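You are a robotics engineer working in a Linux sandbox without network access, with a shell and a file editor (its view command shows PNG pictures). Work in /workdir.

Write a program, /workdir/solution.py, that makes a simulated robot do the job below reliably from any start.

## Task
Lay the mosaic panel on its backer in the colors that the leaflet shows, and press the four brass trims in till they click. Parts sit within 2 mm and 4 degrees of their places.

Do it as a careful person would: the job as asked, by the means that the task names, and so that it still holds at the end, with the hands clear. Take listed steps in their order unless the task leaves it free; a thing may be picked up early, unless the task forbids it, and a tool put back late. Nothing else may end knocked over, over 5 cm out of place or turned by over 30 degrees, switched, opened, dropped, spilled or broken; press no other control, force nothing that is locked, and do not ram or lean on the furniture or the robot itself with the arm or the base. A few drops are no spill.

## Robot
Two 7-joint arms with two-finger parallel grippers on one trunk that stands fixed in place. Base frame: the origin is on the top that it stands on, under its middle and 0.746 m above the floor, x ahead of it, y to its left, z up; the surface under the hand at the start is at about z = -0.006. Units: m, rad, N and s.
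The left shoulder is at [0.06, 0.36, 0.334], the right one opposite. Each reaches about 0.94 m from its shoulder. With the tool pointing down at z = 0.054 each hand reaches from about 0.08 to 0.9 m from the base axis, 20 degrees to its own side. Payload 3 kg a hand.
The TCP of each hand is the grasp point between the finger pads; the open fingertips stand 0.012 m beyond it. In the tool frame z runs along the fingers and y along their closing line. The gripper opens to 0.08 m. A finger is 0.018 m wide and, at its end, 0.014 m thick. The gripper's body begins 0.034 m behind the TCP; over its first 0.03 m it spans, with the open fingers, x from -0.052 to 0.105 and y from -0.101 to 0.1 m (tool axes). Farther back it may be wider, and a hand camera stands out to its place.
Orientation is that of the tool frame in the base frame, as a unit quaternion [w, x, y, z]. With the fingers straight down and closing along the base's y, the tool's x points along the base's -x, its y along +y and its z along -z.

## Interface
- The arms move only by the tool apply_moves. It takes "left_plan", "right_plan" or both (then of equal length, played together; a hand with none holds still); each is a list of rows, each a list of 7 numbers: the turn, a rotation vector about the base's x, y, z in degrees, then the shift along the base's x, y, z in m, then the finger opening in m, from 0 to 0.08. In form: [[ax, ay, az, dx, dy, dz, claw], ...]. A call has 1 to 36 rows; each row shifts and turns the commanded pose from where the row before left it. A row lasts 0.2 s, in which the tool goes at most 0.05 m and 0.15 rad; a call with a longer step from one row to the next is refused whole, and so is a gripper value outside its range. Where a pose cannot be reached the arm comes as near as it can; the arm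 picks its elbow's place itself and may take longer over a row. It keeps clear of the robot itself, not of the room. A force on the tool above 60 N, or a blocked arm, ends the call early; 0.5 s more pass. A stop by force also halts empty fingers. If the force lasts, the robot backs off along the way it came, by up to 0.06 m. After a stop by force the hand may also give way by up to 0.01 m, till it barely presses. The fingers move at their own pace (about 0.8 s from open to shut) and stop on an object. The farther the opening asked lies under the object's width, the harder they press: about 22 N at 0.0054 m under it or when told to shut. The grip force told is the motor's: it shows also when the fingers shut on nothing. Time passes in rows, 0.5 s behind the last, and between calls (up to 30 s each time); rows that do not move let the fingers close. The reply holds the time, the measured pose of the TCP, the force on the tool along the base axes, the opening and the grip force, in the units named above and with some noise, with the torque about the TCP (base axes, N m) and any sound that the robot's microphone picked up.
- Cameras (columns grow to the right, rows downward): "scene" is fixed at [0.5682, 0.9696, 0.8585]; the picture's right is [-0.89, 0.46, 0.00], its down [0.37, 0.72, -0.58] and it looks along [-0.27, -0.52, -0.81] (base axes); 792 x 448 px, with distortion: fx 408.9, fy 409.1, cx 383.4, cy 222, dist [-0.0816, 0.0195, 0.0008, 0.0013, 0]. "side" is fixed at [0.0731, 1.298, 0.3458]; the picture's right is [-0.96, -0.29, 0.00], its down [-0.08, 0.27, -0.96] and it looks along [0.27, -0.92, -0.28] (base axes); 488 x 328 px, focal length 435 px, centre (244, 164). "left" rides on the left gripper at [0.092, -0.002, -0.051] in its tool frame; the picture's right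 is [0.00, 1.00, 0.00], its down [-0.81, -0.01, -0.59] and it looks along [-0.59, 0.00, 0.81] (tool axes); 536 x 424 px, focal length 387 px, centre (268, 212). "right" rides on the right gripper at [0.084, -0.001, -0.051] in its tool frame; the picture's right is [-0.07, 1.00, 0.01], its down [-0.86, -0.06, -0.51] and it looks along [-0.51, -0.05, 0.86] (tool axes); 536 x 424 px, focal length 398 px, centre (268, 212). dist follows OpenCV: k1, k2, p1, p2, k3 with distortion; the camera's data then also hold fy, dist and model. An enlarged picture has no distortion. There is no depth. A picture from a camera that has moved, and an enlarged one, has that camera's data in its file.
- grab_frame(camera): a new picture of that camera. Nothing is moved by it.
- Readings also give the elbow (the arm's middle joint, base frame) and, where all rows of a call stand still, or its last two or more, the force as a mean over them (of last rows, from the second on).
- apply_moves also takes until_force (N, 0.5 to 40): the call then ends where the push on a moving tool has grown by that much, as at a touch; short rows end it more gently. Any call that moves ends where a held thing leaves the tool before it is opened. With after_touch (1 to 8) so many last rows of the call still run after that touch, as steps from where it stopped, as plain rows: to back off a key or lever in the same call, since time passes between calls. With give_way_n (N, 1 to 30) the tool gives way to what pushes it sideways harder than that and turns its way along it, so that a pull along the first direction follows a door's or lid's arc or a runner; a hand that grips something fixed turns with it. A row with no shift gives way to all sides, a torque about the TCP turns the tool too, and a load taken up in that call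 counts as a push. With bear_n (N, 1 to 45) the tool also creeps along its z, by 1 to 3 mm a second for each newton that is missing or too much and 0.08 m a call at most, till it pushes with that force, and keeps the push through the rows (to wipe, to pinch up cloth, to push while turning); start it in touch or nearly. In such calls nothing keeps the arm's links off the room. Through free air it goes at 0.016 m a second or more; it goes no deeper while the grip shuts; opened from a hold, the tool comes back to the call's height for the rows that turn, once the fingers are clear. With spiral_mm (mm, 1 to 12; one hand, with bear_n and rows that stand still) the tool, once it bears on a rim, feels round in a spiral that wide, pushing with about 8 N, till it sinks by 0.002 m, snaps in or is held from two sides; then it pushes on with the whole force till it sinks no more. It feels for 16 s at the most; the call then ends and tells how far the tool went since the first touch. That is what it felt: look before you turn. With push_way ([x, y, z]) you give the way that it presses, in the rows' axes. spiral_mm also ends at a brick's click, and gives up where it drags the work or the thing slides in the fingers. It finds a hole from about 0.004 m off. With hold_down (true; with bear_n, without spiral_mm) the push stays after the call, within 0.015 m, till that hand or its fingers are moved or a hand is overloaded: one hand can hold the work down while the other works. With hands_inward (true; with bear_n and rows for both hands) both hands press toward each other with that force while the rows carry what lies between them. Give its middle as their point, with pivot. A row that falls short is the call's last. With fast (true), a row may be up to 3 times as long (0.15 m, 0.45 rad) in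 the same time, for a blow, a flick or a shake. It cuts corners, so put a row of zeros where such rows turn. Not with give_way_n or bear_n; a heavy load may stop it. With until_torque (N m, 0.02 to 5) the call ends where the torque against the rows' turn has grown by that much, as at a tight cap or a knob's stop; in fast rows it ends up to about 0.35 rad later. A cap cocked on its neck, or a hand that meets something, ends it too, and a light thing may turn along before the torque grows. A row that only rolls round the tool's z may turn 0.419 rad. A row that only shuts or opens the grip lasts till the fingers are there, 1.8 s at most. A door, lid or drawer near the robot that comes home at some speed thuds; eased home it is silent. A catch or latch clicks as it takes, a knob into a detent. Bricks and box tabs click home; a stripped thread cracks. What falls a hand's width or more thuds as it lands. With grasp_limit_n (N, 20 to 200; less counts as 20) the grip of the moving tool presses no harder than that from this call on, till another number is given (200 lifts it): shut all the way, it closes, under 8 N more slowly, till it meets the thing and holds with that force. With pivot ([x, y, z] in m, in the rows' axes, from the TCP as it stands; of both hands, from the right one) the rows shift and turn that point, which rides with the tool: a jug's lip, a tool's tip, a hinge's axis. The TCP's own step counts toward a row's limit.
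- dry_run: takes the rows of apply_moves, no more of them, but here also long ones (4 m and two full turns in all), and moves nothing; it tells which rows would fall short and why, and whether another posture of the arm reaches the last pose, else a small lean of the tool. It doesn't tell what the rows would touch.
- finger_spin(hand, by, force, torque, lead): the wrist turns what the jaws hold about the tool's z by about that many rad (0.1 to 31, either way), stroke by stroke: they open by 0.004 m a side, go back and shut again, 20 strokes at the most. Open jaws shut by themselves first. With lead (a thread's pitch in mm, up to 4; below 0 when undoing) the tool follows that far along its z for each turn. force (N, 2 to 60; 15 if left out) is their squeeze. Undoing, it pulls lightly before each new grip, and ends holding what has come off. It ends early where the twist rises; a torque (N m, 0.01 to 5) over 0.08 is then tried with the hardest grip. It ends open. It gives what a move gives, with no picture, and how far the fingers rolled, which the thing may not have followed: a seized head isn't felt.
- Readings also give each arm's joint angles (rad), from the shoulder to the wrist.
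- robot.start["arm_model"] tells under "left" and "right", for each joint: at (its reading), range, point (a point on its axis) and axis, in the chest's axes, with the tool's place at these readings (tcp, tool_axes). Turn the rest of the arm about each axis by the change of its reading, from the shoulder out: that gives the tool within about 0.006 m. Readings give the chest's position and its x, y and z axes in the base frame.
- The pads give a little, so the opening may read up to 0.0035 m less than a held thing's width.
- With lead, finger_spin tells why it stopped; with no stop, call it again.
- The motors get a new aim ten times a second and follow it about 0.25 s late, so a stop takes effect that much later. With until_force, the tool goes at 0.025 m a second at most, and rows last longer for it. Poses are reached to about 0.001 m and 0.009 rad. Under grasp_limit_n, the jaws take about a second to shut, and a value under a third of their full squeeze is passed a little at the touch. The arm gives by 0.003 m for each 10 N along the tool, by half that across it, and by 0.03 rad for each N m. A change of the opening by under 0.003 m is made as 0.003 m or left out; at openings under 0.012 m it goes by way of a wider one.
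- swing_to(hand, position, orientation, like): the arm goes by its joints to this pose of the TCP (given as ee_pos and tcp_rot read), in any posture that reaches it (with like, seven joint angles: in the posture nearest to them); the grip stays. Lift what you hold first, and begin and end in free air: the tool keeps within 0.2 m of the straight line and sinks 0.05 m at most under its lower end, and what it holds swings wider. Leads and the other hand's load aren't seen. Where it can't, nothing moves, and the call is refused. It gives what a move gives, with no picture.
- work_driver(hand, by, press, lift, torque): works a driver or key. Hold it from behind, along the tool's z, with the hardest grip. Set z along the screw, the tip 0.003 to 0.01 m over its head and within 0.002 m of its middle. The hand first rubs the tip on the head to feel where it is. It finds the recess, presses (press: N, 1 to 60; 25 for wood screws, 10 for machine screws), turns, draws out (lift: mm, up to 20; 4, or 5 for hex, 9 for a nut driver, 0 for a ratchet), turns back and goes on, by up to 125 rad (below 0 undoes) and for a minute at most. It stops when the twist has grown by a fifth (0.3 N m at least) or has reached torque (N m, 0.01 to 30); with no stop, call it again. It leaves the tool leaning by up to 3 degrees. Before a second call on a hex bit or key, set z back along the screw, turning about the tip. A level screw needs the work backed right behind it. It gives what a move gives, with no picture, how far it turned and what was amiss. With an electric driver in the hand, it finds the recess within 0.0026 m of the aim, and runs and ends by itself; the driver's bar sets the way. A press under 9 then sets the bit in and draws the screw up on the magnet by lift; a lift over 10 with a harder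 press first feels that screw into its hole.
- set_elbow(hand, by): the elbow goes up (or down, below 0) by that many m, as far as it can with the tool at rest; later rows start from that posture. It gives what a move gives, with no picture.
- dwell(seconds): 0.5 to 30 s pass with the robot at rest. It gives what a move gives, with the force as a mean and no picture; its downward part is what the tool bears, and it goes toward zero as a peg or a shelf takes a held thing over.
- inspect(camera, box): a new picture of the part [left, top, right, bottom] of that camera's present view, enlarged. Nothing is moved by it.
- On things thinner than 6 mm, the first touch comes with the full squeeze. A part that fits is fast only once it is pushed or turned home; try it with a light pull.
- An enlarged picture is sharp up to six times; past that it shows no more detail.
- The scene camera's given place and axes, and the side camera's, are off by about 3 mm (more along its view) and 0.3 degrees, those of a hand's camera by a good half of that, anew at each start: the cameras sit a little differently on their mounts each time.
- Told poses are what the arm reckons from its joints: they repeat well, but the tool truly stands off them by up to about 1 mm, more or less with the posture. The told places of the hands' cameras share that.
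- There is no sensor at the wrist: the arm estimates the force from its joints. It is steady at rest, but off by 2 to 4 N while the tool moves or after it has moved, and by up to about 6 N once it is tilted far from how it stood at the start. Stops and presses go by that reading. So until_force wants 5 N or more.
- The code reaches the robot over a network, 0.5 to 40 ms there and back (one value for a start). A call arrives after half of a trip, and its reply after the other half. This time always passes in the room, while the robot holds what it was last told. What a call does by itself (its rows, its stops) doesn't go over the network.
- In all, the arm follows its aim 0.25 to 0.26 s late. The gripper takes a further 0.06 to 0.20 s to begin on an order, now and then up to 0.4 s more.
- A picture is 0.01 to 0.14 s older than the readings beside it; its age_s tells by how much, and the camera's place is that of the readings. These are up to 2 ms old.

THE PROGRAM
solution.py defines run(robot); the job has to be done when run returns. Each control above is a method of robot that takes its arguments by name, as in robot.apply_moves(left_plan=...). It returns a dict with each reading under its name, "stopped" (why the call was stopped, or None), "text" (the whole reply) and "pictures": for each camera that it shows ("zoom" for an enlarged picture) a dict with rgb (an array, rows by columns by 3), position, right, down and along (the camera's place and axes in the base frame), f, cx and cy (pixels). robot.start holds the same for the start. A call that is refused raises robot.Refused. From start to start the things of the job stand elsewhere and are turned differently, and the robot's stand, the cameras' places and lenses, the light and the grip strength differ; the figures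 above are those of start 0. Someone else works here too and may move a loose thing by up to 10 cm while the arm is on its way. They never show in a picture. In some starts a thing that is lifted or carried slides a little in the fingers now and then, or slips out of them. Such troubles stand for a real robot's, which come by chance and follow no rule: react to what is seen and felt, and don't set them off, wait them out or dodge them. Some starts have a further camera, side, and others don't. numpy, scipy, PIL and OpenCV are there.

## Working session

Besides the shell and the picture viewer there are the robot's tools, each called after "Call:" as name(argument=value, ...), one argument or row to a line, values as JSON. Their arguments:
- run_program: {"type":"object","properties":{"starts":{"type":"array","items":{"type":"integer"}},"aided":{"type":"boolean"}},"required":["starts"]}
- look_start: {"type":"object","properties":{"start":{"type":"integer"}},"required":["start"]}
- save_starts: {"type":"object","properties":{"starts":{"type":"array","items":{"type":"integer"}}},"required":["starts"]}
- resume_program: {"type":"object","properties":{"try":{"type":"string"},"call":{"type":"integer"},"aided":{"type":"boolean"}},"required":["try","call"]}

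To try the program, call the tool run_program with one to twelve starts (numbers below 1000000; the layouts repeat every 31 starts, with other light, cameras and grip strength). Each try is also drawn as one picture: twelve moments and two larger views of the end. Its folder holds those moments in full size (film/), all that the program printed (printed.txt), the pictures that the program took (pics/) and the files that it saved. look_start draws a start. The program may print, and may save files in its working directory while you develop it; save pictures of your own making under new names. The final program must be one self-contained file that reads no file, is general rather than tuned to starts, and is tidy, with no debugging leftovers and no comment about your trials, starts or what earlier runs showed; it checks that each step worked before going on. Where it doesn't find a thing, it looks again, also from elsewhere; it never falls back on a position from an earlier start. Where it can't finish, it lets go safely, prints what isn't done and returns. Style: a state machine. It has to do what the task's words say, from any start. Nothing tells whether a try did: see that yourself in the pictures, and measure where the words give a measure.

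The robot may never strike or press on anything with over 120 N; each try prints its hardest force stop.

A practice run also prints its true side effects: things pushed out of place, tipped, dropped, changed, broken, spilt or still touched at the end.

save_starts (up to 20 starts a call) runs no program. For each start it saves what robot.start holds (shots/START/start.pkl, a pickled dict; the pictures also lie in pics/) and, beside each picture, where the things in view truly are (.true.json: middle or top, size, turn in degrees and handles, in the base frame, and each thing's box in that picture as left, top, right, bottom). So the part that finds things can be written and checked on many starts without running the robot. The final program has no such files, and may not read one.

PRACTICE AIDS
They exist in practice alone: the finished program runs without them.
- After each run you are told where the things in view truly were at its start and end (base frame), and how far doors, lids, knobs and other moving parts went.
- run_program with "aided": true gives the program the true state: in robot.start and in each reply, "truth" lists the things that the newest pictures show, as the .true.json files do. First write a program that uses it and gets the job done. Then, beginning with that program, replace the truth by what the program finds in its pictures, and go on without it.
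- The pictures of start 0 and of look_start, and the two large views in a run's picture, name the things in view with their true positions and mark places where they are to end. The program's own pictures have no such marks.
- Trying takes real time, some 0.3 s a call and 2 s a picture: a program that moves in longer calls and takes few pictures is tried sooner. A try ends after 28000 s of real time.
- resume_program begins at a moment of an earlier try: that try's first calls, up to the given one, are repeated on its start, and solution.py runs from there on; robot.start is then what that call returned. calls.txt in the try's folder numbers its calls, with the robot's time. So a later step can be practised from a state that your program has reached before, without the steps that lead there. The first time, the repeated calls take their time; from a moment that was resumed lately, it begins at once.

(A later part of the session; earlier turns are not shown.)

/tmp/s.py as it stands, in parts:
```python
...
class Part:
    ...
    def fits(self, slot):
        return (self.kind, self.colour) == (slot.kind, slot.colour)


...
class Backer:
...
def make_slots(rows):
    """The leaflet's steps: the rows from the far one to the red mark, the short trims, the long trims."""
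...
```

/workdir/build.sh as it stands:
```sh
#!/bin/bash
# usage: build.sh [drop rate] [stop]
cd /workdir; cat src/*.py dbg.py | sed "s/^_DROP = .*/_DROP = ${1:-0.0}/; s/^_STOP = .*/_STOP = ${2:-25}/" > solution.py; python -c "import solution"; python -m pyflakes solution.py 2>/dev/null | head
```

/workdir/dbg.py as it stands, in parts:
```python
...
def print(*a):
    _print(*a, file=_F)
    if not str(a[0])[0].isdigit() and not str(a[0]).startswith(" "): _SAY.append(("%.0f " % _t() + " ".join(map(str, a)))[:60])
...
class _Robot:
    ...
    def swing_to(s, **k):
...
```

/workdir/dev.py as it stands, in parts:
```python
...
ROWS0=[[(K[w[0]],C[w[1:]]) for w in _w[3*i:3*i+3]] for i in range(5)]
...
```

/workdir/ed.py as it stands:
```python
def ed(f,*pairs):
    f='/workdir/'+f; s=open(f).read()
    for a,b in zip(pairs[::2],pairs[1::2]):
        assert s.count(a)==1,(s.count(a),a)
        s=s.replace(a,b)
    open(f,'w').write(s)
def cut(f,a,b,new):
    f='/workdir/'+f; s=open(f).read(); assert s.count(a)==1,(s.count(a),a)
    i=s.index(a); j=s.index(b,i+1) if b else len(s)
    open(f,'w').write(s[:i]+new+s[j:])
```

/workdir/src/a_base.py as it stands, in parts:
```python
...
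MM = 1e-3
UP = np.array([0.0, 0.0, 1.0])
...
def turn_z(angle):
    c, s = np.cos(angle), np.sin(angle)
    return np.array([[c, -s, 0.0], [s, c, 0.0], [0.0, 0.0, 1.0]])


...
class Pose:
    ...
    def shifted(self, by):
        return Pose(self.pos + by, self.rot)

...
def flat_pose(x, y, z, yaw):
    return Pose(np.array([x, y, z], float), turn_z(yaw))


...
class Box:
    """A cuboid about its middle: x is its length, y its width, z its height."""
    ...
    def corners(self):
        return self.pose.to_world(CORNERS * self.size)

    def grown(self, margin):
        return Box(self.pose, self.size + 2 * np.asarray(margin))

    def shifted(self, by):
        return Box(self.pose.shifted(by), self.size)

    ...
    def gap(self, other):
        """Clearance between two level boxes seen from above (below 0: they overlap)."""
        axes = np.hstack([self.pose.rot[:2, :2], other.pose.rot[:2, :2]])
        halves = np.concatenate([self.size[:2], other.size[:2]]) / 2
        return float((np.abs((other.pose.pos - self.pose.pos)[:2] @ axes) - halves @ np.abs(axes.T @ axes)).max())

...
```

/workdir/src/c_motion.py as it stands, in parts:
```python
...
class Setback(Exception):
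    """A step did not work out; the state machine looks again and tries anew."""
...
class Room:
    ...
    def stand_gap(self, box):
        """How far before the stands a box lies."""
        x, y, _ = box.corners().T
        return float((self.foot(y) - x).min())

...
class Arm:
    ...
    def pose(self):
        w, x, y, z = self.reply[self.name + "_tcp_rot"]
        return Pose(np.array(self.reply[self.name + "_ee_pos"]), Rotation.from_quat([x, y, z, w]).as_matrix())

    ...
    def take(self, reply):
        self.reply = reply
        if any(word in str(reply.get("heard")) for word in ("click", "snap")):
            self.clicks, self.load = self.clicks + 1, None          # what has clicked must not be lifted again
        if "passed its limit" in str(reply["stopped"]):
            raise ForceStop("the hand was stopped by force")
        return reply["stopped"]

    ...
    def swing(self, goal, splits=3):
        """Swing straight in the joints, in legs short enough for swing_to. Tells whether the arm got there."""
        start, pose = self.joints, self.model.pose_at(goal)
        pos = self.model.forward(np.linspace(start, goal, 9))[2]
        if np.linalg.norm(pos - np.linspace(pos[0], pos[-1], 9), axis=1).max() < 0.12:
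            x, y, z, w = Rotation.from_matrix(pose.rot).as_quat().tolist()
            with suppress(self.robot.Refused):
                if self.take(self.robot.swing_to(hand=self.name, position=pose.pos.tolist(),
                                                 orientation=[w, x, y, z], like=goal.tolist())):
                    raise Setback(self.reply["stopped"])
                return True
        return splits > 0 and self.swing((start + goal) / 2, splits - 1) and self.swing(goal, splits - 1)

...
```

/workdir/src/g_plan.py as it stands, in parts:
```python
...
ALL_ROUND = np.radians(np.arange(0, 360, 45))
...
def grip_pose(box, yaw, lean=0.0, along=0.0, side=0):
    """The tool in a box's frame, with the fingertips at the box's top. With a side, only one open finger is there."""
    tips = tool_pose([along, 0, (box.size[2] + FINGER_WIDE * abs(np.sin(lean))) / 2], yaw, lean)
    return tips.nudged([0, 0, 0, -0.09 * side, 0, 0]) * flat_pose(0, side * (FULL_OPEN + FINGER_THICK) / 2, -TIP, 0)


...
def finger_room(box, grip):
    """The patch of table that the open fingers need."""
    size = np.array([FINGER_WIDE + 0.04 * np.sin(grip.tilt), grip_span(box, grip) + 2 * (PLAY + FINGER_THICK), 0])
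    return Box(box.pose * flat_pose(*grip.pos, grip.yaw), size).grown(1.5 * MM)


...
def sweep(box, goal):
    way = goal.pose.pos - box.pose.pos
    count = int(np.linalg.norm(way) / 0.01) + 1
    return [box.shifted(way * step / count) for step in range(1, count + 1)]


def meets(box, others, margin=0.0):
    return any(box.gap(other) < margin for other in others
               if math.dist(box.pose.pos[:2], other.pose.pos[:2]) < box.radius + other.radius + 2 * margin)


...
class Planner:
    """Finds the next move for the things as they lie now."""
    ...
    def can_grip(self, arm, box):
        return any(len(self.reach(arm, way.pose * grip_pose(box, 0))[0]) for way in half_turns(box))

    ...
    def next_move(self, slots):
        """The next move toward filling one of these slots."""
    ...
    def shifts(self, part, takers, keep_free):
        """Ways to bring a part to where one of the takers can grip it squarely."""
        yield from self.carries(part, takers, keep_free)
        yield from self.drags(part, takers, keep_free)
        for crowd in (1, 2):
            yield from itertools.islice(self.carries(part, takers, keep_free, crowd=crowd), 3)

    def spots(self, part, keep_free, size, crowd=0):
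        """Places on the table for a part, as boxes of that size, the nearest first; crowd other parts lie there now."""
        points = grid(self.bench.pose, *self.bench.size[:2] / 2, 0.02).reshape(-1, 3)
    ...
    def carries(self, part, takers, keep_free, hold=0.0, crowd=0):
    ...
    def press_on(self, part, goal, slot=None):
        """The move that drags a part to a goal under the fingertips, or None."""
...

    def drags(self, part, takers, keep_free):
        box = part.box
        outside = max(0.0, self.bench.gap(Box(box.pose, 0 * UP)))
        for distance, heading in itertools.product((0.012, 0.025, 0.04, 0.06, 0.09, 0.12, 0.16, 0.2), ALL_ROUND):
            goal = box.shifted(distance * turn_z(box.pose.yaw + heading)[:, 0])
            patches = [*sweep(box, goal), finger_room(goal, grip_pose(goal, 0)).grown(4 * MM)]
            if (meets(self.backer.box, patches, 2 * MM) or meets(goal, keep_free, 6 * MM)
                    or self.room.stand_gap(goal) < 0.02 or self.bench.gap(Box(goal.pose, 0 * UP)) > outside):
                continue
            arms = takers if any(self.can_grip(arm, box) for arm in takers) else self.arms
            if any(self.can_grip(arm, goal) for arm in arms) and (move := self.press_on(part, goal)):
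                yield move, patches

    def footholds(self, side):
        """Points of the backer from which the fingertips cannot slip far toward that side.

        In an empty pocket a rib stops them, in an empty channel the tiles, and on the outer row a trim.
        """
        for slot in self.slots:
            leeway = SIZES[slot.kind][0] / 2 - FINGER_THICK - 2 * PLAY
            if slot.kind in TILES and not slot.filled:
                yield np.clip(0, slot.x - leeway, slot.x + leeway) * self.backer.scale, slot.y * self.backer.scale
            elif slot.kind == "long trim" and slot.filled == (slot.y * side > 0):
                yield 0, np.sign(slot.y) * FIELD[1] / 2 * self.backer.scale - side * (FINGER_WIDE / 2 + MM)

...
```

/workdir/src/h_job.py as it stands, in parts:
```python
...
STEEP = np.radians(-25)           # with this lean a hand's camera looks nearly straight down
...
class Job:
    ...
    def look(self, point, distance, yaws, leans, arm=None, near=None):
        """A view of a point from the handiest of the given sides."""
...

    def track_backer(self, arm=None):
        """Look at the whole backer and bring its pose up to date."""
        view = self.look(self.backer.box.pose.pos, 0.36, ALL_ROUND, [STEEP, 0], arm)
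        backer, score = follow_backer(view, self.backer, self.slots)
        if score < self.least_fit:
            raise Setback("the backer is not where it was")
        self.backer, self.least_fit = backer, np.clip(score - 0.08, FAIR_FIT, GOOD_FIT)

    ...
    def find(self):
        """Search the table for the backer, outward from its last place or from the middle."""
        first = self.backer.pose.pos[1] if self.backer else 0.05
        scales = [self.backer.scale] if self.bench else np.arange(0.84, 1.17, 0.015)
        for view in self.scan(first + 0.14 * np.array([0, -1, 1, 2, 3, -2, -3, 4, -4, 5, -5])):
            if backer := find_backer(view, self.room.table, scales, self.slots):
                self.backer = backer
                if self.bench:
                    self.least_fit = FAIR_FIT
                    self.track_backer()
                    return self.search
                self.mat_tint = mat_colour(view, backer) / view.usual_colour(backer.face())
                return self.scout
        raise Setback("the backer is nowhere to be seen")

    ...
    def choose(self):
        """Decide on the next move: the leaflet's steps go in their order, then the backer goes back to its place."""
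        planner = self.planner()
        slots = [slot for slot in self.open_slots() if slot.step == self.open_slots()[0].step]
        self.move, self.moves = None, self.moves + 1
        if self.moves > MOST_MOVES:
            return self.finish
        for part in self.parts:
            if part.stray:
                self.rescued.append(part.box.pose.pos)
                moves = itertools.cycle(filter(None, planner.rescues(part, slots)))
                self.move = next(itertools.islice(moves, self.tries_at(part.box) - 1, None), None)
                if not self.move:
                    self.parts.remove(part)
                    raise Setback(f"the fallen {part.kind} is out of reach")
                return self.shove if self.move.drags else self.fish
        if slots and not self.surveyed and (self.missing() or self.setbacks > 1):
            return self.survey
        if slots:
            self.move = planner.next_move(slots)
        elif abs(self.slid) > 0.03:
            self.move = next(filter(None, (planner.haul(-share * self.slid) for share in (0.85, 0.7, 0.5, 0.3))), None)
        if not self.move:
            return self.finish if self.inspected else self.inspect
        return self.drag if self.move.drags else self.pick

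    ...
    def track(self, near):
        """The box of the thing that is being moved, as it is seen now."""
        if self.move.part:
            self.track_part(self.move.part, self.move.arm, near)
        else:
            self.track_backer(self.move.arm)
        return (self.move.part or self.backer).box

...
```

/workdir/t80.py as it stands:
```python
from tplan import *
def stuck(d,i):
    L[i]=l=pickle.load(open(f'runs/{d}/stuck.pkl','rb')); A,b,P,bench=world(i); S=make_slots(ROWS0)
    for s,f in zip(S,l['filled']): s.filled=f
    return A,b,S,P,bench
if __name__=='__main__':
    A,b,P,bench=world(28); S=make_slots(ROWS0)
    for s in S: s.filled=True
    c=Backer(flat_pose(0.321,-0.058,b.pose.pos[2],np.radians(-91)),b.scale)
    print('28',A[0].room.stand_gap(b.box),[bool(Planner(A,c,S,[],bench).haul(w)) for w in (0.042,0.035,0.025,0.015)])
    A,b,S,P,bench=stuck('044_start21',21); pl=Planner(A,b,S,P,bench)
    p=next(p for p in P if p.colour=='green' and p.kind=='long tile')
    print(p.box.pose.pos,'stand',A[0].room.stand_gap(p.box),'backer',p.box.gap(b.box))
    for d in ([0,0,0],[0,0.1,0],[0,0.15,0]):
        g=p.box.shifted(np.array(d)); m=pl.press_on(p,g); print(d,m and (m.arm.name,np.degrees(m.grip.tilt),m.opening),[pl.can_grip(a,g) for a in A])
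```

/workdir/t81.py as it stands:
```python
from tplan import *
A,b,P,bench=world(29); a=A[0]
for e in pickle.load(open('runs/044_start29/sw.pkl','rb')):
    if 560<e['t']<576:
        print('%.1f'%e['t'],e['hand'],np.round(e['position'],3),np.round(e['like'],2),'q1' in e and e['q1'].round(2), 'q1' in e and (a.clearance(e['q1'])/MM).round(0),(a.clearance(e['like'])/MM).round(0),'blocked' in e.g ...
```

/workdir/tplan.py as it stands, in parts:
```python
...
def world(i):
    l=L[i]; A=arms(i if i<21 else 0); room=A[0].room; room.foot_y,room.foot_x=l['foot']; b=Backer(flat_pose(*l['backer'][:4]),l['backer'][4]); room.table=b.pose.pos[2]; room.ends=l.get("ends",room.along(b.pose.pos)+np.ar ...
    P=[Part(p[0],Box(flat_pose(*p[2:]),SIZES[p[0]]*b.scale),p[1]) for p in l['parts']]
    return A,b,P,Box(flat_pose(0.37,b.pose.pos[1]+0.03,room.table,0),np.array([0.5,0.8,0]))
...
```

```bash
cd /workdir && PYTHONPATH=. python - <<'E'
from ed import *
cut('src/g_plan.py','    def drags(self, part, takers, keep_free):','    def footholds(self, side):','''    def lanes(self, box, yaw):
        """Goals to which a box can slide straight, clear of the backer, each with the patches on the way."""
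        outside = max(0.0, self.bench.gap(Box(box.pose, 0 * UP)))
        to_backer, to_stands = min(2 * MM, box.gap(self.backer.box) - MM), min(0.02, self.room.stand_gap(box) - MM)
        for distance, heading in itertools.product((0.012, 0.025, 0.04, 0.06, 0.09, 0.12, 0.16, 0.2, 0.25), ALL_ROUND):
            goal = box.shifted(distance * turn_z(yaw + heading)[:, 0])
            if (self.room.stand_gap(goal) > to_stands and self.bench.gap(Box(goal.pose, 0 * UP)) <= outside
                    and not meets(self.backer.box, patches := sweep(box, goal), to_backer)):
                yield goal, patches

    def drags(self, part, takers, keep_free):
        arms = takers if any(self.can_grip(arm, part.box) for arm in takers) else self.arms
        for goal, patches in self.lanes(part.box, part.box.pose.yaw):
            fingers = finger_room(goal, grip_pose(goal, 0)).grown(4 * MM)
            if (self.room.stand_gap(goal) > 0.02 and not meets(self.backer.box, [goal, fingers], 2 * MM)
                    and not meets(goal, keep_free, 6 * MM) and any(self.can_grip(arm, goal) for arm in arms)
                    and (move := self.press_on(part, goal))):
                yield move, [*patches, fingers]

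    def doglegs(self, part, takers):
        """The first legs of drags that lead round a corner."""
        for corner, patches in self.lanes(part.box, self.backer.pose.yaw):
            if any(self.drags(replace(part, box=corner), takers, [])) and (move := self.press_on(part, corner)):
                yield move, patches

''')
ed('src/g_plan.py','''            yield from itertools.islice(self.carries(part, takers, keep_free, crowd=crowd), 3)
''','''            yield from itertools.islice(self.carries(part, takers, keep_free, crowd=crowd), 3)
        if not keep_free and not any(self.drags(part, takers, [])):
            yield from itertools.islice(self.doglegs(part, takers), 6)
''')
E
sed -n '/def lanes/,/def footholds/p' src/g_plan.py | tail -8; grep -n "def gap" -A14 src/a_base.py
cat > t82.py <<'E'
from t80 import *
A,b,S,P,bench=stuck('044_start21',21)
def go(A,b,S,P,bench,n=6,v=True):
    for k in range(n):
        o=[s for s in S if not s.filled]; t=time.time()
        try: m=Planner(A,b,S,P,bench).next_move([s for s in o if s.step==o[0].step])
        except Setback as e: v and print('FAIL',e); return None
        box=m.part.box if m.part else b.box
        v and print(m.arm.name,'drag' if m.drags else 'carry',m.slot,m.part and (m.part.colour+' '+m.part.kind),box.pose.pos[:2].round(3),(m.goal.pose.pos-box.pose.pos)[:2].round(3),'lean %.0f cost %.1f'%(np.degrees(m.grip.tilt),m.cost),'%.1fs'%(time.time()-t))
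        if m.slot: return k
        elif m.part: m.part.box=m.goal
        else: b=Backer(b.pose.shifted(m.goal.pose.pos-box.pose.pos),b.scale)
if __name__=='__main__':
    print(b.pose.pos,b.pose.yaw,A[0].room.foot_y,A[0].room.foot_x)
    go(A,b,S,P,bench)
E
python t82.py
```

```text
    def doglegs(self, part, takers):
        """The first legs of drags that lead round a corner."""
        for corner, patches in self.lanes(part.box, self.backer.pose.yaw):
            if any(self.drags(replace(part, box=corner), takers, [])) and (move := self.press_on(part, corner)):
                yield move, patches

    def footholds(self, side):
136:    def gap(self, other):
137-        """Clearance between two level boxes seen from above (below 0: they overlap)."""
138-        axes = np.hstack([self.pose.rot[:2, :2], other.pose.rot[:2, :2]])
139-        halves = np.concatenate([self.size[:2], other.size[:2]]) / 2
140-        return float((np.abs((other.pose.pos - self.pose.pos)[:2] @ axes) - halves @ np.abs(axes.T @ axes)).max())
141-
142-    def contains(self, points):
143-        return np.all(np.abs(self.pose.to_local(points)) < self.size / 2, -1)
144-
145-    def hides(self, eye, points):
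146-        """Which of the points lie in or behind the box as seen from the eye."""
147-        start = self.pose.to_local(eye)
148-        way = self.pose.to_local(points) - start + 1e-12
149-        t1, t2 = (-self.size / 2 - start) / way, (self.size / 2 - start) / way
150-        enter, leave = np.minimum(t1, t2).max(-1), np.maximum(t1, t2).min(-1)
[ 0.3325  0.3387 -0.0077] -1.5913129102416657 [-1.659 -0.199 -0.196 -0.193 -0.19  -0.187 -0.184 -0.181 -0.178 -0.175 -0.172 -0.169 -0.166 -0.163 -0.16  -0.157 -0.154 -0.151 -0.148 -0.145 -0.142 -0.139 -0.136 -0.133 -0.13  -0.127 -0.124 -0.121
 -0.106 -0.103 -0.1   -0.097 -0.094 -0.091 -0.088 -0.085 -0.082 -0.079 -0.076 -0.073 -0.07  -0.067 -0.064 -0.061 -0.058 -0.055 -0.052 -0.049 -0.046 -0.043 -0.04  -0.037 -0.034 -0.031 -0.028 -0.025
 -0.022 -0.019 -0.016 -0.013 -0.01  -0.007 -0.004 -0.001  0.002  0.005  0.008  0.011  0.014  0.017  0.02   0.023  0.026  0.029  0.032  0.035  0.038  0.041  0.044  0.047  0.05   0.053  0.056  0.059
  0.062  0.065  0.068  0.071  0.074  0.077  0.08   0.083  0.086  0.089  0.092  0.095  0.098  0.101  0.104  0.107  0.11   0.113  0.116  0.119  0.122  0.125  0.128  0.131  0.134  0.137  0.14   0.143
  0.146  0.149  0.152  0.155  0.158  0.161  0.164  0.167  0.17   0.173  0.176  0.179  0.182  0.185  0.188  0.191  0.194  0.197  0.2    0.203  0.206  0.209  0.212  0.215  0.218  0.221  0.224  0.227
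  0.23   0.233  0.236  0.239  0.242  0.245  0.248  0.251  0.254  0.257  0.26   0.263  0.266  0.269  0.272  0.275  0.278  0.281  0.284  0.287  0.29   0.293  0.296  0.299  0.302  0.305  0.308  0.311
  0.314  0.317  0.32   0.323  0.326  0.329  0.332  0.335  0.338  0.341  0.344  0.347  0.35   0.353  0.377  0.38   0.383  0.386  0.389  0.392  0.395  0.398  0.401  0.404  0.407  0.41   0.413  0.416
  0.419  0.422  0.425  0.428  0.431  0.434  0.437  0.44   0.443  0.446  0.449  0.452  0.455  0.458  0.461  0.464  0.467  0.47   0.473  0.476  0.479  0.482  0.485  0.488  0.491  0.494  0.497  0.5
  0.503  0.506  0.509  0.512  0.515  0.518  0.521  0.524  0.527  0.53   0.533  0.536  0.539  0.542  0.545  0.548  0.551  0.554  0.557  0.56   0.563  0.566  0.569  0.572  0.575  0.578  0.581  0.584
  0.587  0.59   0.593  0.596  0.599  0.602  0.605  0.608  0.611  0.614  0.617  0.62   0.623  0.626  0.629  0.632  0.635  0.638  0.641  0.644  0.647  0.65   0.653  0.656  0.659  0.662  0.665  0.668
  0.671  0.674  0.677  0.68   0.683  0.686  0.689  0.692  0.695  0.698  0.701  0.704  0.707  0.71   0.713  0.716  0.719  0.722  0.725  0.728  0.731  0.734  0.737  0.74   0.743  0.746  0.749  0.752
  0.755  0.758  0.761  0.764  0.767  0.77   0.773  0.776  0.779  0.782  0.785  0.788  0.791  0.794  0.797  0.8    0.803  0.806  2.341] [0.425  0.4527 0.4527 0.4527 0.4527 0.4527 0.4527 0.4527 0.4527 0.4528 0.4528 0.4528 0.4529 0.4529 0.453  0.453  0.4531 0.4531 0.4532 0.4532 0.4533 0.4533 0.4534 0.4534 0.4535 0.4535 0.4535 0.4495
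 0.4497 0.4497 0.4497 0.4497 0.4497 0.4497 0.4497 0.4497 0.4497 0.4497 0.4498 0.4498 0.4498 0.4499 0.4499 0.45   0.45   0.4501 0.4501 0.4502 0.4502 0.4503 0.4503 0.4504 0.4504 0.4505 0.4505 0.4505
 0.4506 0.4506 0.4507 0.4507 0.4508 0.4508 0.4509 0.4509 0.451  0.451  0.4511 0.4511 0.4512 0.452  0.452  0.4521 0.4522 0.4523 0.4524 0.4525 0.4526 0.4527 0.4535 0.4535 0.4536 0.4536 0.4537 0.4538
 0.4539 0.454  0.4541 0.4541 0.4542 0.4552 0.4553 0.4554 0.4565 0.4565 0.4566 0.4567 0.4568 0.4569 0.457  0.4571 0.4571 0.4572 0.4583 0.4595 0.4595 0.4596 0.4596 0.4597 0.4598 0.4599 0.46   0.4601
 0.4601 0.4602 0.4613 0.4614 0.4625 0.4625 0.4626 0.4627 0.4628 0.4629 0.463  0.4631 0.4632 0.4643 0.4644 0.4658 0.4659 0.467  0.467  0.4671 0.4671 0.4672 0.4673 0.4674 0.4675 0.4676 0.4676 0.4677
 0.4685 0.4685 0.4686 0.4686 0.4687 0.4688 0.4689 0.469  0.469  0.4691 0.4691 0.4692 0.4703 0.4715 0.4715 0.4716 0.4717 0.4718 0.4719 0.472  0.4721 0.4721 0.4722 0.4745 0.4745 0.4746 0.4746 0.4747
 0.4748 0.4749 0.475  0.4749 0.4749 0.4749 0.4749 0.4749 0.4749 0.4749 0.4749 0.4749 0.4749 0.475  0.4753 0.4754 0.4754 0.4755 0.4755 0.4756 0.4756 0.4757 0.4757 0.4758 0.4758 0.4759 0.4759 0.476
 0.476  0.476  0.4761 0.4761 0.4762 0.4762 0.4763 0.4763 0.4764 0.4764 0.4765 0.4765 0.4766 0.4766 0.4767 0.4767 0.4767 0.4767 0.4767 0.4767 0.4767 0.4767 0.4767 0.4767 0.4767 0.4767 0.4767 0.4767
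 0.4767 0.4767 0.4767 0.4767 0.4767 0.4767 0.4767 0.4767 0.4767 0.4767 0.4767 0.4767 0.4767 0.4767 0.4767 0.4767 0.4767 0.4767 0.4767 0.4767 0.4767 0.4767 0.4767 0.4767 0.4767 0.4767 0.4767 0.4767
 0.4767 0.4767 0.4767 0.4767 0.4767 0.4767 0.4767 0.4767 0.4767 0.4767 0.4767 0.4767 0.4767 0.4767 0.4767 0.4767 0.4767 0.4767 0.4767 0.4767 0.4767 0.4767 0.4767 0.4767 0.4767 0.4767 0.4767 0.4767
 0.4767 0.4767 0.4767 0.4767 0.4767 0.4767 0.4767 0.4767 0.4767 0.4767 0.4767 0.4767 0.4767 0.4767 0.4767 0.4767 0.4767 0.4767 0.4767 0.4767 0.4767 0.4767 0.4767 0.4767 0.4768 0.4768 0.4768 0.4769
 0.4769 0.477  0.477  0.477  0.477  0.477  0.477  0.4771 0.4771 0.4772 0.4772 0.4773 0.4773 0.4774 0.4774 0.4775 0.4775 0.4775 0.4875]
left drag None green long tile [0.441 0.434] [0.002 0.09 ] lean 0 cost 0.3 1.8s
left drag None green long tile [0.443 0.524] [-0.063  0.064] lean 0 cost 0.3 0.7s
left carry green long tile of step 5 green long tile [0.38  0.588] [-0.073 -0.184] lean 0 cost 2.9 0.1s
```

```bash
cd /workdir && nproc && cat > t83.py <<'E'
import os; os.environ['OMP_NUM_THREADS']='1'; os.environ['OPENBLAS_NUM_THREADS']='1'
from tplan import *
import copy
def step(A,b,S,P,bench):
    o=[s for s in S if not s.filled]
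    m=Planner(A,b,S,P,bench).next_move([s for s in o if s.step==o[0].step])
    return m
def apply(m,b,P):
    if m.slot: m.slot.filled=True; P.remove(m.part)
    elif m.part: m.part.box=m.goal
    else: b=Backer(b.pose.shifted(m.goal.pose.pos-b.box.pose.pos),b.scale)
    return b
def one(i):
    rng=np.random.default_rng(i+int(os.environ.get('SEED',0))); A,b,P,bench=world(i); S=make_slots(ROWS0); room=A[0].room; out=[]; n=0
    for k in range(70):
        if all(s.filled for s in S): break
        try: m=step(A,b,S,P,bench)
        except Setback: out.append((i,'BASE FAIL')); break
        if m.slot:
            for rep in range(2):
              for _ in range(200):
                u=rng.uniform(); pos=m.part.box.pose.pos*(1-u)+u*m.goal.pose.pos+rng.normal(0,0.06,3); pos[2]=m.part.box.pose.pos[2]
                box=Box(flat_pose(*pos,rng.uniform(0,np.pi)),m.part.box.size)
                if room.stand_gap(box)>0 and np.hypot(*box.corners()[:,:2].T).min()>0.07 and not meets(box,[b.box]+[p.box for p in P if p is not m.part]): break
              else: continue
              S2=copy.deepcopy(S); P2=[replace(p,box=box) if p is m.part else replace(p) for p in P]; me=P2[P.index(m.part)]; b2=b; n+=1; t=time.time(); worst=0
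              snap=(i,[s.filled for s in S],copy.deepcopy([(p.kind,p.colour,*p.box.pose.pos,p.box.pose.yaw) for p in P2]),(*b.pose.pos,b.pose.yaw,b.scale),P.index(m.part))
              res='LOOP'
              for kk in range(16):
                t1=time.time()
                try: m2=step(A,b2,S2,P2,bench)
                except Setback: res='FAIL'; break
                finally: worst=max(worst,time.time()-t1)
                b2=apply(m2,b2,P2)
                if me not in P2: res=None; break
              if res or worst>30: out.append((i,res,m.part.kind,pos[:2].round(3).tolist(),'yaw %.0f stand %.3f backer %.3f step %d moves %d t %.0f'%(np.degrees(box.pose.yaw),room.stand_gap(box),box.gap(b.box),m.slot.step,kk,worst),snap))
        b=apply(m,b,P)
    return n,out
if __name__=='__main__':
    from multiprocessing import Pool
    N=0; O=[]
    with Pool(os.cpu_count()) as p:
        for n,out in p.imap_unordered(one,list(map(int,sys.argv[1:])) or sorted(L)):
            N+=n; O+=out
            for o in out: print(*o[:5],flush=True)
    print(N,len(O)); pickle.dump(O,open('o83.pkl','wb'))
E
timeout 3000 python t83.py > o83.txt 2>&1; cat o83.txt
```

```text
2
Still running in the background as job /tmp/bash_jobs.1000/374439c7268d (pid 12604).
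```

```bash
cd /workdir && PYTHONPATH=. python - <<'E'
from ed import *
ed('src/h_job.py','elif abs(self.slid) > 0.03:','elif abs(self.slid) > 0.018:',
'def track_backer(self, arm=None):','def track_backer(self):',
'view = self.look(self.backer.box.pose.pos, 0.36, ALL_ROUND, [STEEP, 0], arm)','view = self.look(self.backer.box.pose.pos, 0.36, ALL_ROUND, [STEEP, 0])',
'self.track_backer(self.move.arm)','self.track_backer()')
E
grep -h "blocked" runs/*/log.txt | cut -c1-150 | sort | uniq -c; cat o83.txt
```

```text
      1     heard None | stopped stopped (left hand): the arm was blocked (arm near the robot's body); 
      1     heard None | stopped stopped in row 2 (left hand): the arm was blocked; the commanded pose 
      1 pick: stopped (left hand): the arm was blocked (arm near the robot's body); the commanded pose is now the measured one
0 LOOP long tile [0.524, 0.529] yaw 83 stand 0.006 backer 0.033 step 2 moves 15 t 3
2 LOOP long tile [0.322, 0.591] yaw 8 stand 0.105 backer 0.021 step 2 moves 15 t 1
4 LOOP medium tile [0.215, 0.059] yaw 69 stand 0.267 backer 0.067 step 2 moves 15 t 2
4 LOOP medium tile [0.256, 0.097] yaw 127 stand 0.219 backer 0.033 step 2 moves 15 t 2
4 LOOP long tile [0.442, 0.172] yaw 41 stand 0.022 backer 0.099 step 2 moves 15 t 3
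4 LOOP long tile [0.357, 0.189] yaw 136 stand 0.109 backer 0.114 step 2 moves 15 t 2
```

```bash
cd /workdir && kill -- -$(cat /tmp/bash_jobs.1000/374439c7268d/pid); cat o83.txt; python t81.py; cat src/b_kin.py; ls runs/*/sw.pkl | wc -l
```

```text
0 LOOP long tile [0.524, 0.529] yaw 83 stand 0.006 backer 0.033 step 2 moves 15 t 3
2 LOOP long tile [0.322, 0.591] yaw 8 stand 0.105 backer 0.021 step 2 moves 15 t 1
4 LOOP medium tile [0.215, 0.059] yaw 69 stand 0.267 backer 0.067 step 2 moves 15 t 2
4 LOOP medium tile [0.256, 0.097] yaw 127 stand 0.219 backer 0.033 step 2 moves 15 t 2
4 LOOP long tile [0.442, 0.172] yaw 41 stand 0.022 backer 0.099 step 2 moves 15 t 3
4 LOOP long tile [0.357, 0.189] yaw 136 stand 0.109 backer 0.114 step 2 moves 15 t 2
560.2 right [ 0.597 -0.449  0.387] [-0.36 -0.05  0.2   1.98 -0.02  1.21 -1.37] [-0.37 -0.04  0.21  1.98 -0.02  1.21 -1.37] [72.] [72.] False
563.1 right [ 0.194 -0.841  0.447] [-1.3  -0.2   0.    2.    0.    1.34 -1.3 ] [-1.25 -0.2  -0.04  2.   -0.01  1.34 -1.29] [171.] [174.] False
566.1 left [0.406 0.598 0.238] [-0.48 -0.15 -0.06  2.47 -0.21  1.02 -0.78] [-0.47 -0.14 -0.07  2.47 -0.21  1.02 -0.78] [42.] [43.] False
568.1 left [0.308 0.33  0.09 ] [ 0.3  -0.09 -0.08  2.94 -0.42  0.7  -0.27] [ 0.25 -0.09 -0.03  2.94 -0.41  0.7  -0.27] [66.] [65.] False
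570.7 left [0.294 0.4   0.084] [ 0.48  0.08 -0.99  2.88 -2.26 -0.18  0.05] [ 0.48  0.07 -1.    2.88 -2.25 -0.18  0.03] [9.] [11.] False
574.1 left [0.277 0.369 0.036] [-0.47  0.21  0.03  2.94 -1.89  0.01 -0.2 ] [ 0.44  0.09 -0.95  2.9  -2.18 -0.17 -0.04] [5.] [1.] True
# --------------------------------------------------------------------------
# The arms
# --------------------------------------------------------------------------

TIP = 0.012                       # the fingertips stand this far beyond the TCP
FINGER_WIDE, FINGER_THICK = 0.018, 0.014
FULL_OPEN = 0.08
FINGER_TIPS = CORNERS * [FINGER_WIDE, FULL_OPEN + 2 * FINGER_THICK, 2 * TIP]

# The hand as balls (x, y, z, radius) in the tool frame: body, camera, side box, wrist, fingertips.
HAND_BALLS = np.array(
    [[x, y, -z, 0.006] for x in (-0.024, 0.024) for y in np.linspace(-0.097, 0.097, 7) for z in (0.04, 0.07, 0.1, 0.15)]
    + [[0.098, 0, -0.063, 0.024], [0.06, 0, -0.08, 0.015], [-0.038, 0, -0.06, 0.024]]
    + [[0, 0, z, 0.052] for z in (-0.15, -0.2, -0.245)] + [[0, y, TIP, 0] for y in (-0.028, 0.028)])


def finger_boxes(tool, opening):
    """The pads and the shanks of both fingers."""
    parts = (((FINGER_THICK / 2, 0.003), (FINGER_WIDE, FINGER_THICK, 0.018)),
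             ((0.017, -0.02), (0.022, 0.022, 0.03)))
    return [Box(tool * Pose(np.array([0, side * (opening / 2 + y), z]), np.eye(3)), np.array(size))
            for (y, z), size in parts for side in (-1, 1)]


class ArmModel:
    """Kinematics and bulk of one arm; all methods work on batches of joint angles."""

    def __init__(self, model, chest):
        self.reference = np.array(model["at"])
        self.low, self.high = np.array(model["range"]).T
        self.points = chest.to_world(model["point"])
        axes = np.array(model["axis"]) @ chest.rot.T
        self.axes = axes / np.linalg.norm(axes, axis=1, keepdims=True)
        tool_rot = Rotation.from_matrix(np.array(model["tool_axes"]).T).as_matrix()
        self.tool = chest * Pose(np.array(model["tcp"]), tool_rot)
        self.shoulder = self.points[0]
        self.sense = np.sign(self.axes[0, 2])
        self.cross = np.cross(np.eye(3), self.axes[:, None, :])

    def forward(self, q):
        """Joint points, joint axes, tool position and tool rotation."""
        q = np.atleast_2d(q) - self.reference
        rot, shift = np.tile(np.eye(3), (len(q), 1, 1)), np.zeros((len(q), 3))
        points, axes = [], []
        for j, k in enumerate(self.cross):
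            points.append(rot @ self.points[j] + shift)
            axes.append(rot @ self.axes[j])
            angle = q[:, j, None, None]
            rot = rot @ (np.eye(3) + np.sin(angle) * k + (1 - np.cos(angle)) * (k @ k))
            shift = points[-1] - rot @ self.points[j]
        return np.stack(points, 1), np.stack(axes, 1), rot @ self.tool.pos + shift, rot @ self.tool.rot

    def pose_at(self, q):
        _, _, pos, rot = self.forward(q)
        return Pose(pos[0], rot[0])

    def solve(self, pos, rot, q, rounds=25, margin=0.04):
        """Joint angles near q that put the tool at pos and rot, and whether they do."""
        q = np.array(np.atleast_2d(q), float)
        for _ in range(rounds):
            points, axes, at, facing = self.forward(q)
            error = np.c_[pos - at, 0.3 * turn_vector(rot @ facing.transpose(0, 2, 1))]
            reached = np.abs(error).max(1) < 2e-4
            if reached.all():
                break
            jac = np.concatenate([np.cross(axes, at[:, None] - points), 0.3 * axes], 2)
            for _ in range(2):
                gram = jac.transpose(0, 2, 1) @ jac + 1e-4 * np.eye(6)
                step = (jac @ np.linalg.solve(gram, error[..., None]))[..., 0]
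                stuck = ((q <= self.low + margin) & (step < 0)) | ((q >= self.high - margin) & (step > 0))
                jac[stuck] = 0
            step *= 0.4 / np.maximum(0.4, np.abs(step).max(1, keepdims=True))
            q = np.clip(q + step, self.low + margin, self.high - margin)
        return q, reached

    def postures(self, pose):
        """The postures that reach a pose: elbow up, elbow swung out, and forearm rolled over for close work."""
        if np.linalg.norm((pose.pos - self.shoulder)[:2]) > 0.95:
            return np.zeros((0, 7))
        bearing = self.sense * np.arctan2(*(pose.pos - self.shoulder)[1::-1])
        middle = (self.low[6] + self.high[6]) / 2
        seeds = np.array([[bearing - 0.8 * s, 0.3 - 0.7 * abs(s), s, 2.2 + 0.4 * abs(s), 0.8 * s, 0.6, middle]
                          for s in (0, -0.6, 0.6, -1.3, 1.3)]
                         + [[bearing + 0.3 * np.sin(s), 0.3, 0.15 * s, 2.8, s, -0.1, middle]
                            for s in (-2.6, -2.0, -1.3, 1.3, 2.0, 2.6)])
        _, axes, _, rot = self.forward(seeds)
        seeds[:, 6] += wrap(pose.yaw - np.arctan2(rot[:, 1, 0], rot[:, 0, 0])) * np.sign(axes[:, 6, 2])
        q, reached = self.solve(pose.pos, pose.rot, seeds)
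        return q[reached]

    def strain(self, q):
        """How awkward postures are: twisted, stretched out or near the ends of the joints."""
        q = np.atleast_2d(q)
        slack = np.minimum(q - self.low, self.high - q)
        return (q[:, 2] ** 2 + 0.25 * q[:, 4] ** 2 + (np.clip(1 - slack / 0.25, 0, 1) ** 2).sum(1)
                + 2 * np.clip(1.2 - q[:, 3], 0, None))

    def balls(self, q, load):
        """Centres and radii of balls that cover the arm, then the hand; fingertips and load have no radius."""
        p, a, pos, rot = self.forward(q)
        forearm = p[:, 4] + a[:, 4] * np.sum((p[:, 3] - p[:, 4]) * a[:, 4], 1, keepdims=True) * 0.8
        links = ((p[:, 0] - 0.072 * a[:, 1], p[:, 0] + 0.072 * a[:, 1], 3, 0.064),
                 (p[:, 0], p[:, 2], 5, 0.064),
                 (p[:, 3] - 0.058 * a[:, 3], p[:, 3] + 0.058 * a[:, 3], 3, 0.06),
                 (forearm, p[:, 4], 6, 0.06),
                 (p[:, 4] - 0.075 * a[:, 5], p[:, 4] + 0.075 * a[:, 5], 2, 0.066))
        centres = [np.linspace(start, end, n, axis=1) for start, end, n, _ in links]
        hand = np.vstack([HAND_BALLS, np.pad(load.corners(), ((0, 0), (0, 1)))]) if load else HAND_BALLS
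        radii = np.concatenate([[r] * n for _, _, n, r in links] + [hand[:, 3]])
        return np.concatenate(centres + [pos[:, None] + hand[:, :3] @ rot.transpose(0, 2, 1)], 1), radii

    def foot_balls(self):
        """Balls (x, y, z, radius) that cover the arm's fixed column and the space that the robot keeps round it."""
        foot = np.array([[0, 0, 0.02, 0.11], [-0.06, 0, 0.02, 0.128], [0, 0, 0.07, 0.108], [0, 0, 0.12, 0.104],
                         [0, 0, 0.17, 0.098], [0, 0, 0.22, 0.09], [0, 0, 0.28, 0.095]])
        return foot + [*self.shoulder[:2], 0, 0]


59
```

```bash
cd /workdir && PYTHONPATH=. python - <<'E'
from ed import *
ed('src/c_motion.py','''                if self.take(self.robot.swing_to(hand=self.name, position=pose.pos.tolist(),
                                                 orientation=[w, x, y, z], like=goal.tolist())):
                    raise Setback(self.reply["stopped"])
                return True
''','''                stopped = self.take(self.robot.swing_to(hand=self.name, position=pose.pos.tolist(),
                                                        orientation=[w, x, y, z], like=goal.tolist()))
                if stopped and "robot's body" not in stopped:
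                    raise Setback(stopped)
                return not stopped
''')
ed('t83.py',"me=P2[P.index(m.part)]; b2=b;","me=P2[P.index(m.part)]; P2=[p for p in P2 if p is me or not p.fits(m.slot)]; b2=b;",
"(*b.pose.pos,b.pose.yaw,b.scale),P.index(m.part))","(*b.pose.pos,b.pose.yaw,b.scale),P2.index(me))")
E
grep -n '"stopped"' -r runs/044_start29/calls.txt | head -2
(timeout 3400 python t83.py > o83.txt 2>&1 &) ; sleep 560; cat o83.txt
```

```text
1 FAIL short trim [0.204, -0.532] yaw 143 stand 0.166 backer 0.241 step 7 moves 2 t 131
1 FAIL short trim [0.087, -0.426] yaw 70 stand 0.328 backer 0.151 step 7 moves 2 t 224
5 FAIL long tile [0.15, 0.325] yaw 51 stand 0.353 backer 0.187 step 3 moves 0 t 241
5 FAIL long tile [0.116, 0.38] yaw 0 stand 0.380 backer 0.189 step 4 moves 0 t 210
8 LOOP long tile [0.356, 0.749] yaw 88 stand 0.188 backer 0.149 step 2 moves 15 t 14
8 None long trim [0.128, 0.431] yaw 128 stand 0.288 backer 0.036 step 8 moves 2 t 52
6 FAIL short tile [0.124, -0.428] yaw 111 stand 0.338 backer 0.210 step 5 moves 0 t 347
```

```bash
cd /workdir && ps aux | grep t83 | grep -v grep | awk '{print $2,$9,$10,$11,$12,$13,$14}'; cat o83.txt | tr -d '\0'
```

```text
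12608 15:17 0:00 timeout 3000 python t83.py
12680 15:29 0:00 timeout 3400 python t83.py
1 FAIL short trim [0.204, -0.532] yaw 143 stand 0.166 backer 0.241 step 7 moves 2 t 131
1 FAIL short trim [0.087, -0.426] yaw 70 stand 0.328 backer 0.151 step 7 moves 2 t 224
5 FAIL long tile [0.15, 0.325] yaw 51 stand 0.353 backer 0.187 step 3 moves 0 t 241
5 FAIL long tile [0.116, 0.38] yaw 0 stand 0.380 backer 0.189 step 4 moves 0 t 210
8 LOOP long tile [0.356, 0.749] yaw 88 stand 0.188 backer 0.149 step 2 moves 15 t 14
8 None long trim [0.128, 0.431] yaw 128 stand 0.288 backer 0.036 step 8 moves 2 t 52
6 FAIL short tile [0.124, -0.428] yaw 111 stand 0.338 backer 0.210 step 5 moves 0 t 347
```

```bash
cd /workdir && kill 12608 12609 12610 12611; sleep 570; cat o83.txt | tr -d '\0'
```

```text
1 FAIL short trim [0.204, -0.532] yaw 143 stand 0.166 backer 0.241 step 7 moves 0 t 282
1 FAIL short trim [0.087, -0.426] yaw 70 stand 0.328 backer 0.151 step 7 moves 0 t 364
6 FAIL short tile [0.124, -0.428] yaw 111 stand 0.338 backer 0.210 step 5 moves 0 t 166
5 None medium tile [0.213, 0.38] yaw 133 stand 0.297 backer 0.164 step 3 moves 2 t 50
5 FAIL long tile [0.15, 0.325] yaw 51 stand 0.353 backer 0.187 step 3 moves 0 t 332
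5 FAIL long tile [0.116, 0.38] yaw 0 stand 0.380 backer 0.189 step 4 moves 0 t 154
11 FAIL medium tile [0.48, -0.142] yaw 90 stand 0.012 backer 0.005 step 4 moves 2 t 2
L short trim [0.087, -0.426] yaw 70 stand 0.328 backer 0.151 step 7 moves 2 t 224
5 FAIL long tile [0.15, 0.325] yaw 51 stand 0.353 backer 0.187 step 3 moves 0 t 241
5 FAIL long tile [0.116, 0.38] yaw 0 stand 0.380 backer 0.189 step 4 moves 0 t 210
8 LOOP long tile [0.356, 0.749] yaw 88 stand 0.188 backer 0.149 step 2 moves 15 t 14
8 None long trim [0.128, 0.431] yaw 128 stand 0.288 backer 0.036 step 8 moves 2 t 52
6 FAIL short tile [0.124, -0.428] yaw 111 stand 0.338 backer 0.210 step 5 moves 0 t 347
9 LOOP long tile [0.312, 0.123] yaw 133 stand 0.116 backer 0.003 step 2 moves 15 t 2
9 LOOP long tile [0.304, 0.156] yaw 107 stand 0.139 backer 0.031 step 2 moves 15 t 8
9 LOOP medium tile [0.444, 0.099] yaw 81 stand 0.008 backer 0.026 step 2 moves 15 t 3
```

```bash
cd /workdir && ./build.sh && sleep 500; cat o83.txt | tr -d '\0' | head -30; ps aux | grep t83 | grep -v grep | wc -l
```

```text
1 FAIL short trim [0.204, -0.532] yaw 143 stand 0.166 backer 0.241 step 7 moves 0 t 282
1 FAIL short trim [0.087, -0.426] yaw 70 stand 0.328 backer 0.151 step 7 moves 0 t 364
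6 FAIL short tile [0.124, -0.428] yaw 111 stand 0.338 backer 0.210 step 5 moves 0 t 166
5 None medium tile [0.213, 0.38] yaw 133 stand 0.297 backer 0.164 step 3 moves 2 t 50
5 FAIL long tile [0.15, 0.325] yaw 51 stand 0.353 backer 0.187 step 3 moves 0 t 332
5 FAIL long tile [0.116, 0.38] yaw 0 stand 0.380 backer 0.189 step 4 moves 0 t 154
11 FAIL medium tile [0.48, -0.142] yaw 90 stand 0.012 backer 0.005 step 4 moves 2 t 2
12 None long trim [0.127, 0.413] yaw 113 stand 0.314 backer 0.077 step 8 moves 2 t 39
10 FAIL short tile [0.178, -0.36] yaw 65 stand 0.247 backer 0.095 step 3 moves 3 t 259
long tile [0.116, 0.38] yaw 0 stand 0.380 backer 0.189 step 4 moves 0 t 210
8 LOOP long tile [0.356, 0.749] yaw 88 stand 0.188 backer 0.149 step 2 moves 15 t 14
8 None long trim [0.128, 0.431] yaw 128 stand 0.288 backer 0.036 step 8 moves 2 t 52
6 FAIL short tile [0.124, -0.428] yaw 111 stand 0.338 backer 0.210 step 5 moves 0 t 347
9 LOOP long tile [0.312, 0.123] yaw 133 stand 0.116 backer 0.003 step 2 moves 15 t 2
9 LOOP long tile [0.304, 0.156] yaw 107 stand 0.139 backer 0.031 step 2 moves 15 t 8
9 LOOP medium tile [0.444, 0.099] yaw 81 stand 0.008 backer 0.026 step 2 moves 15 t 3
4
```

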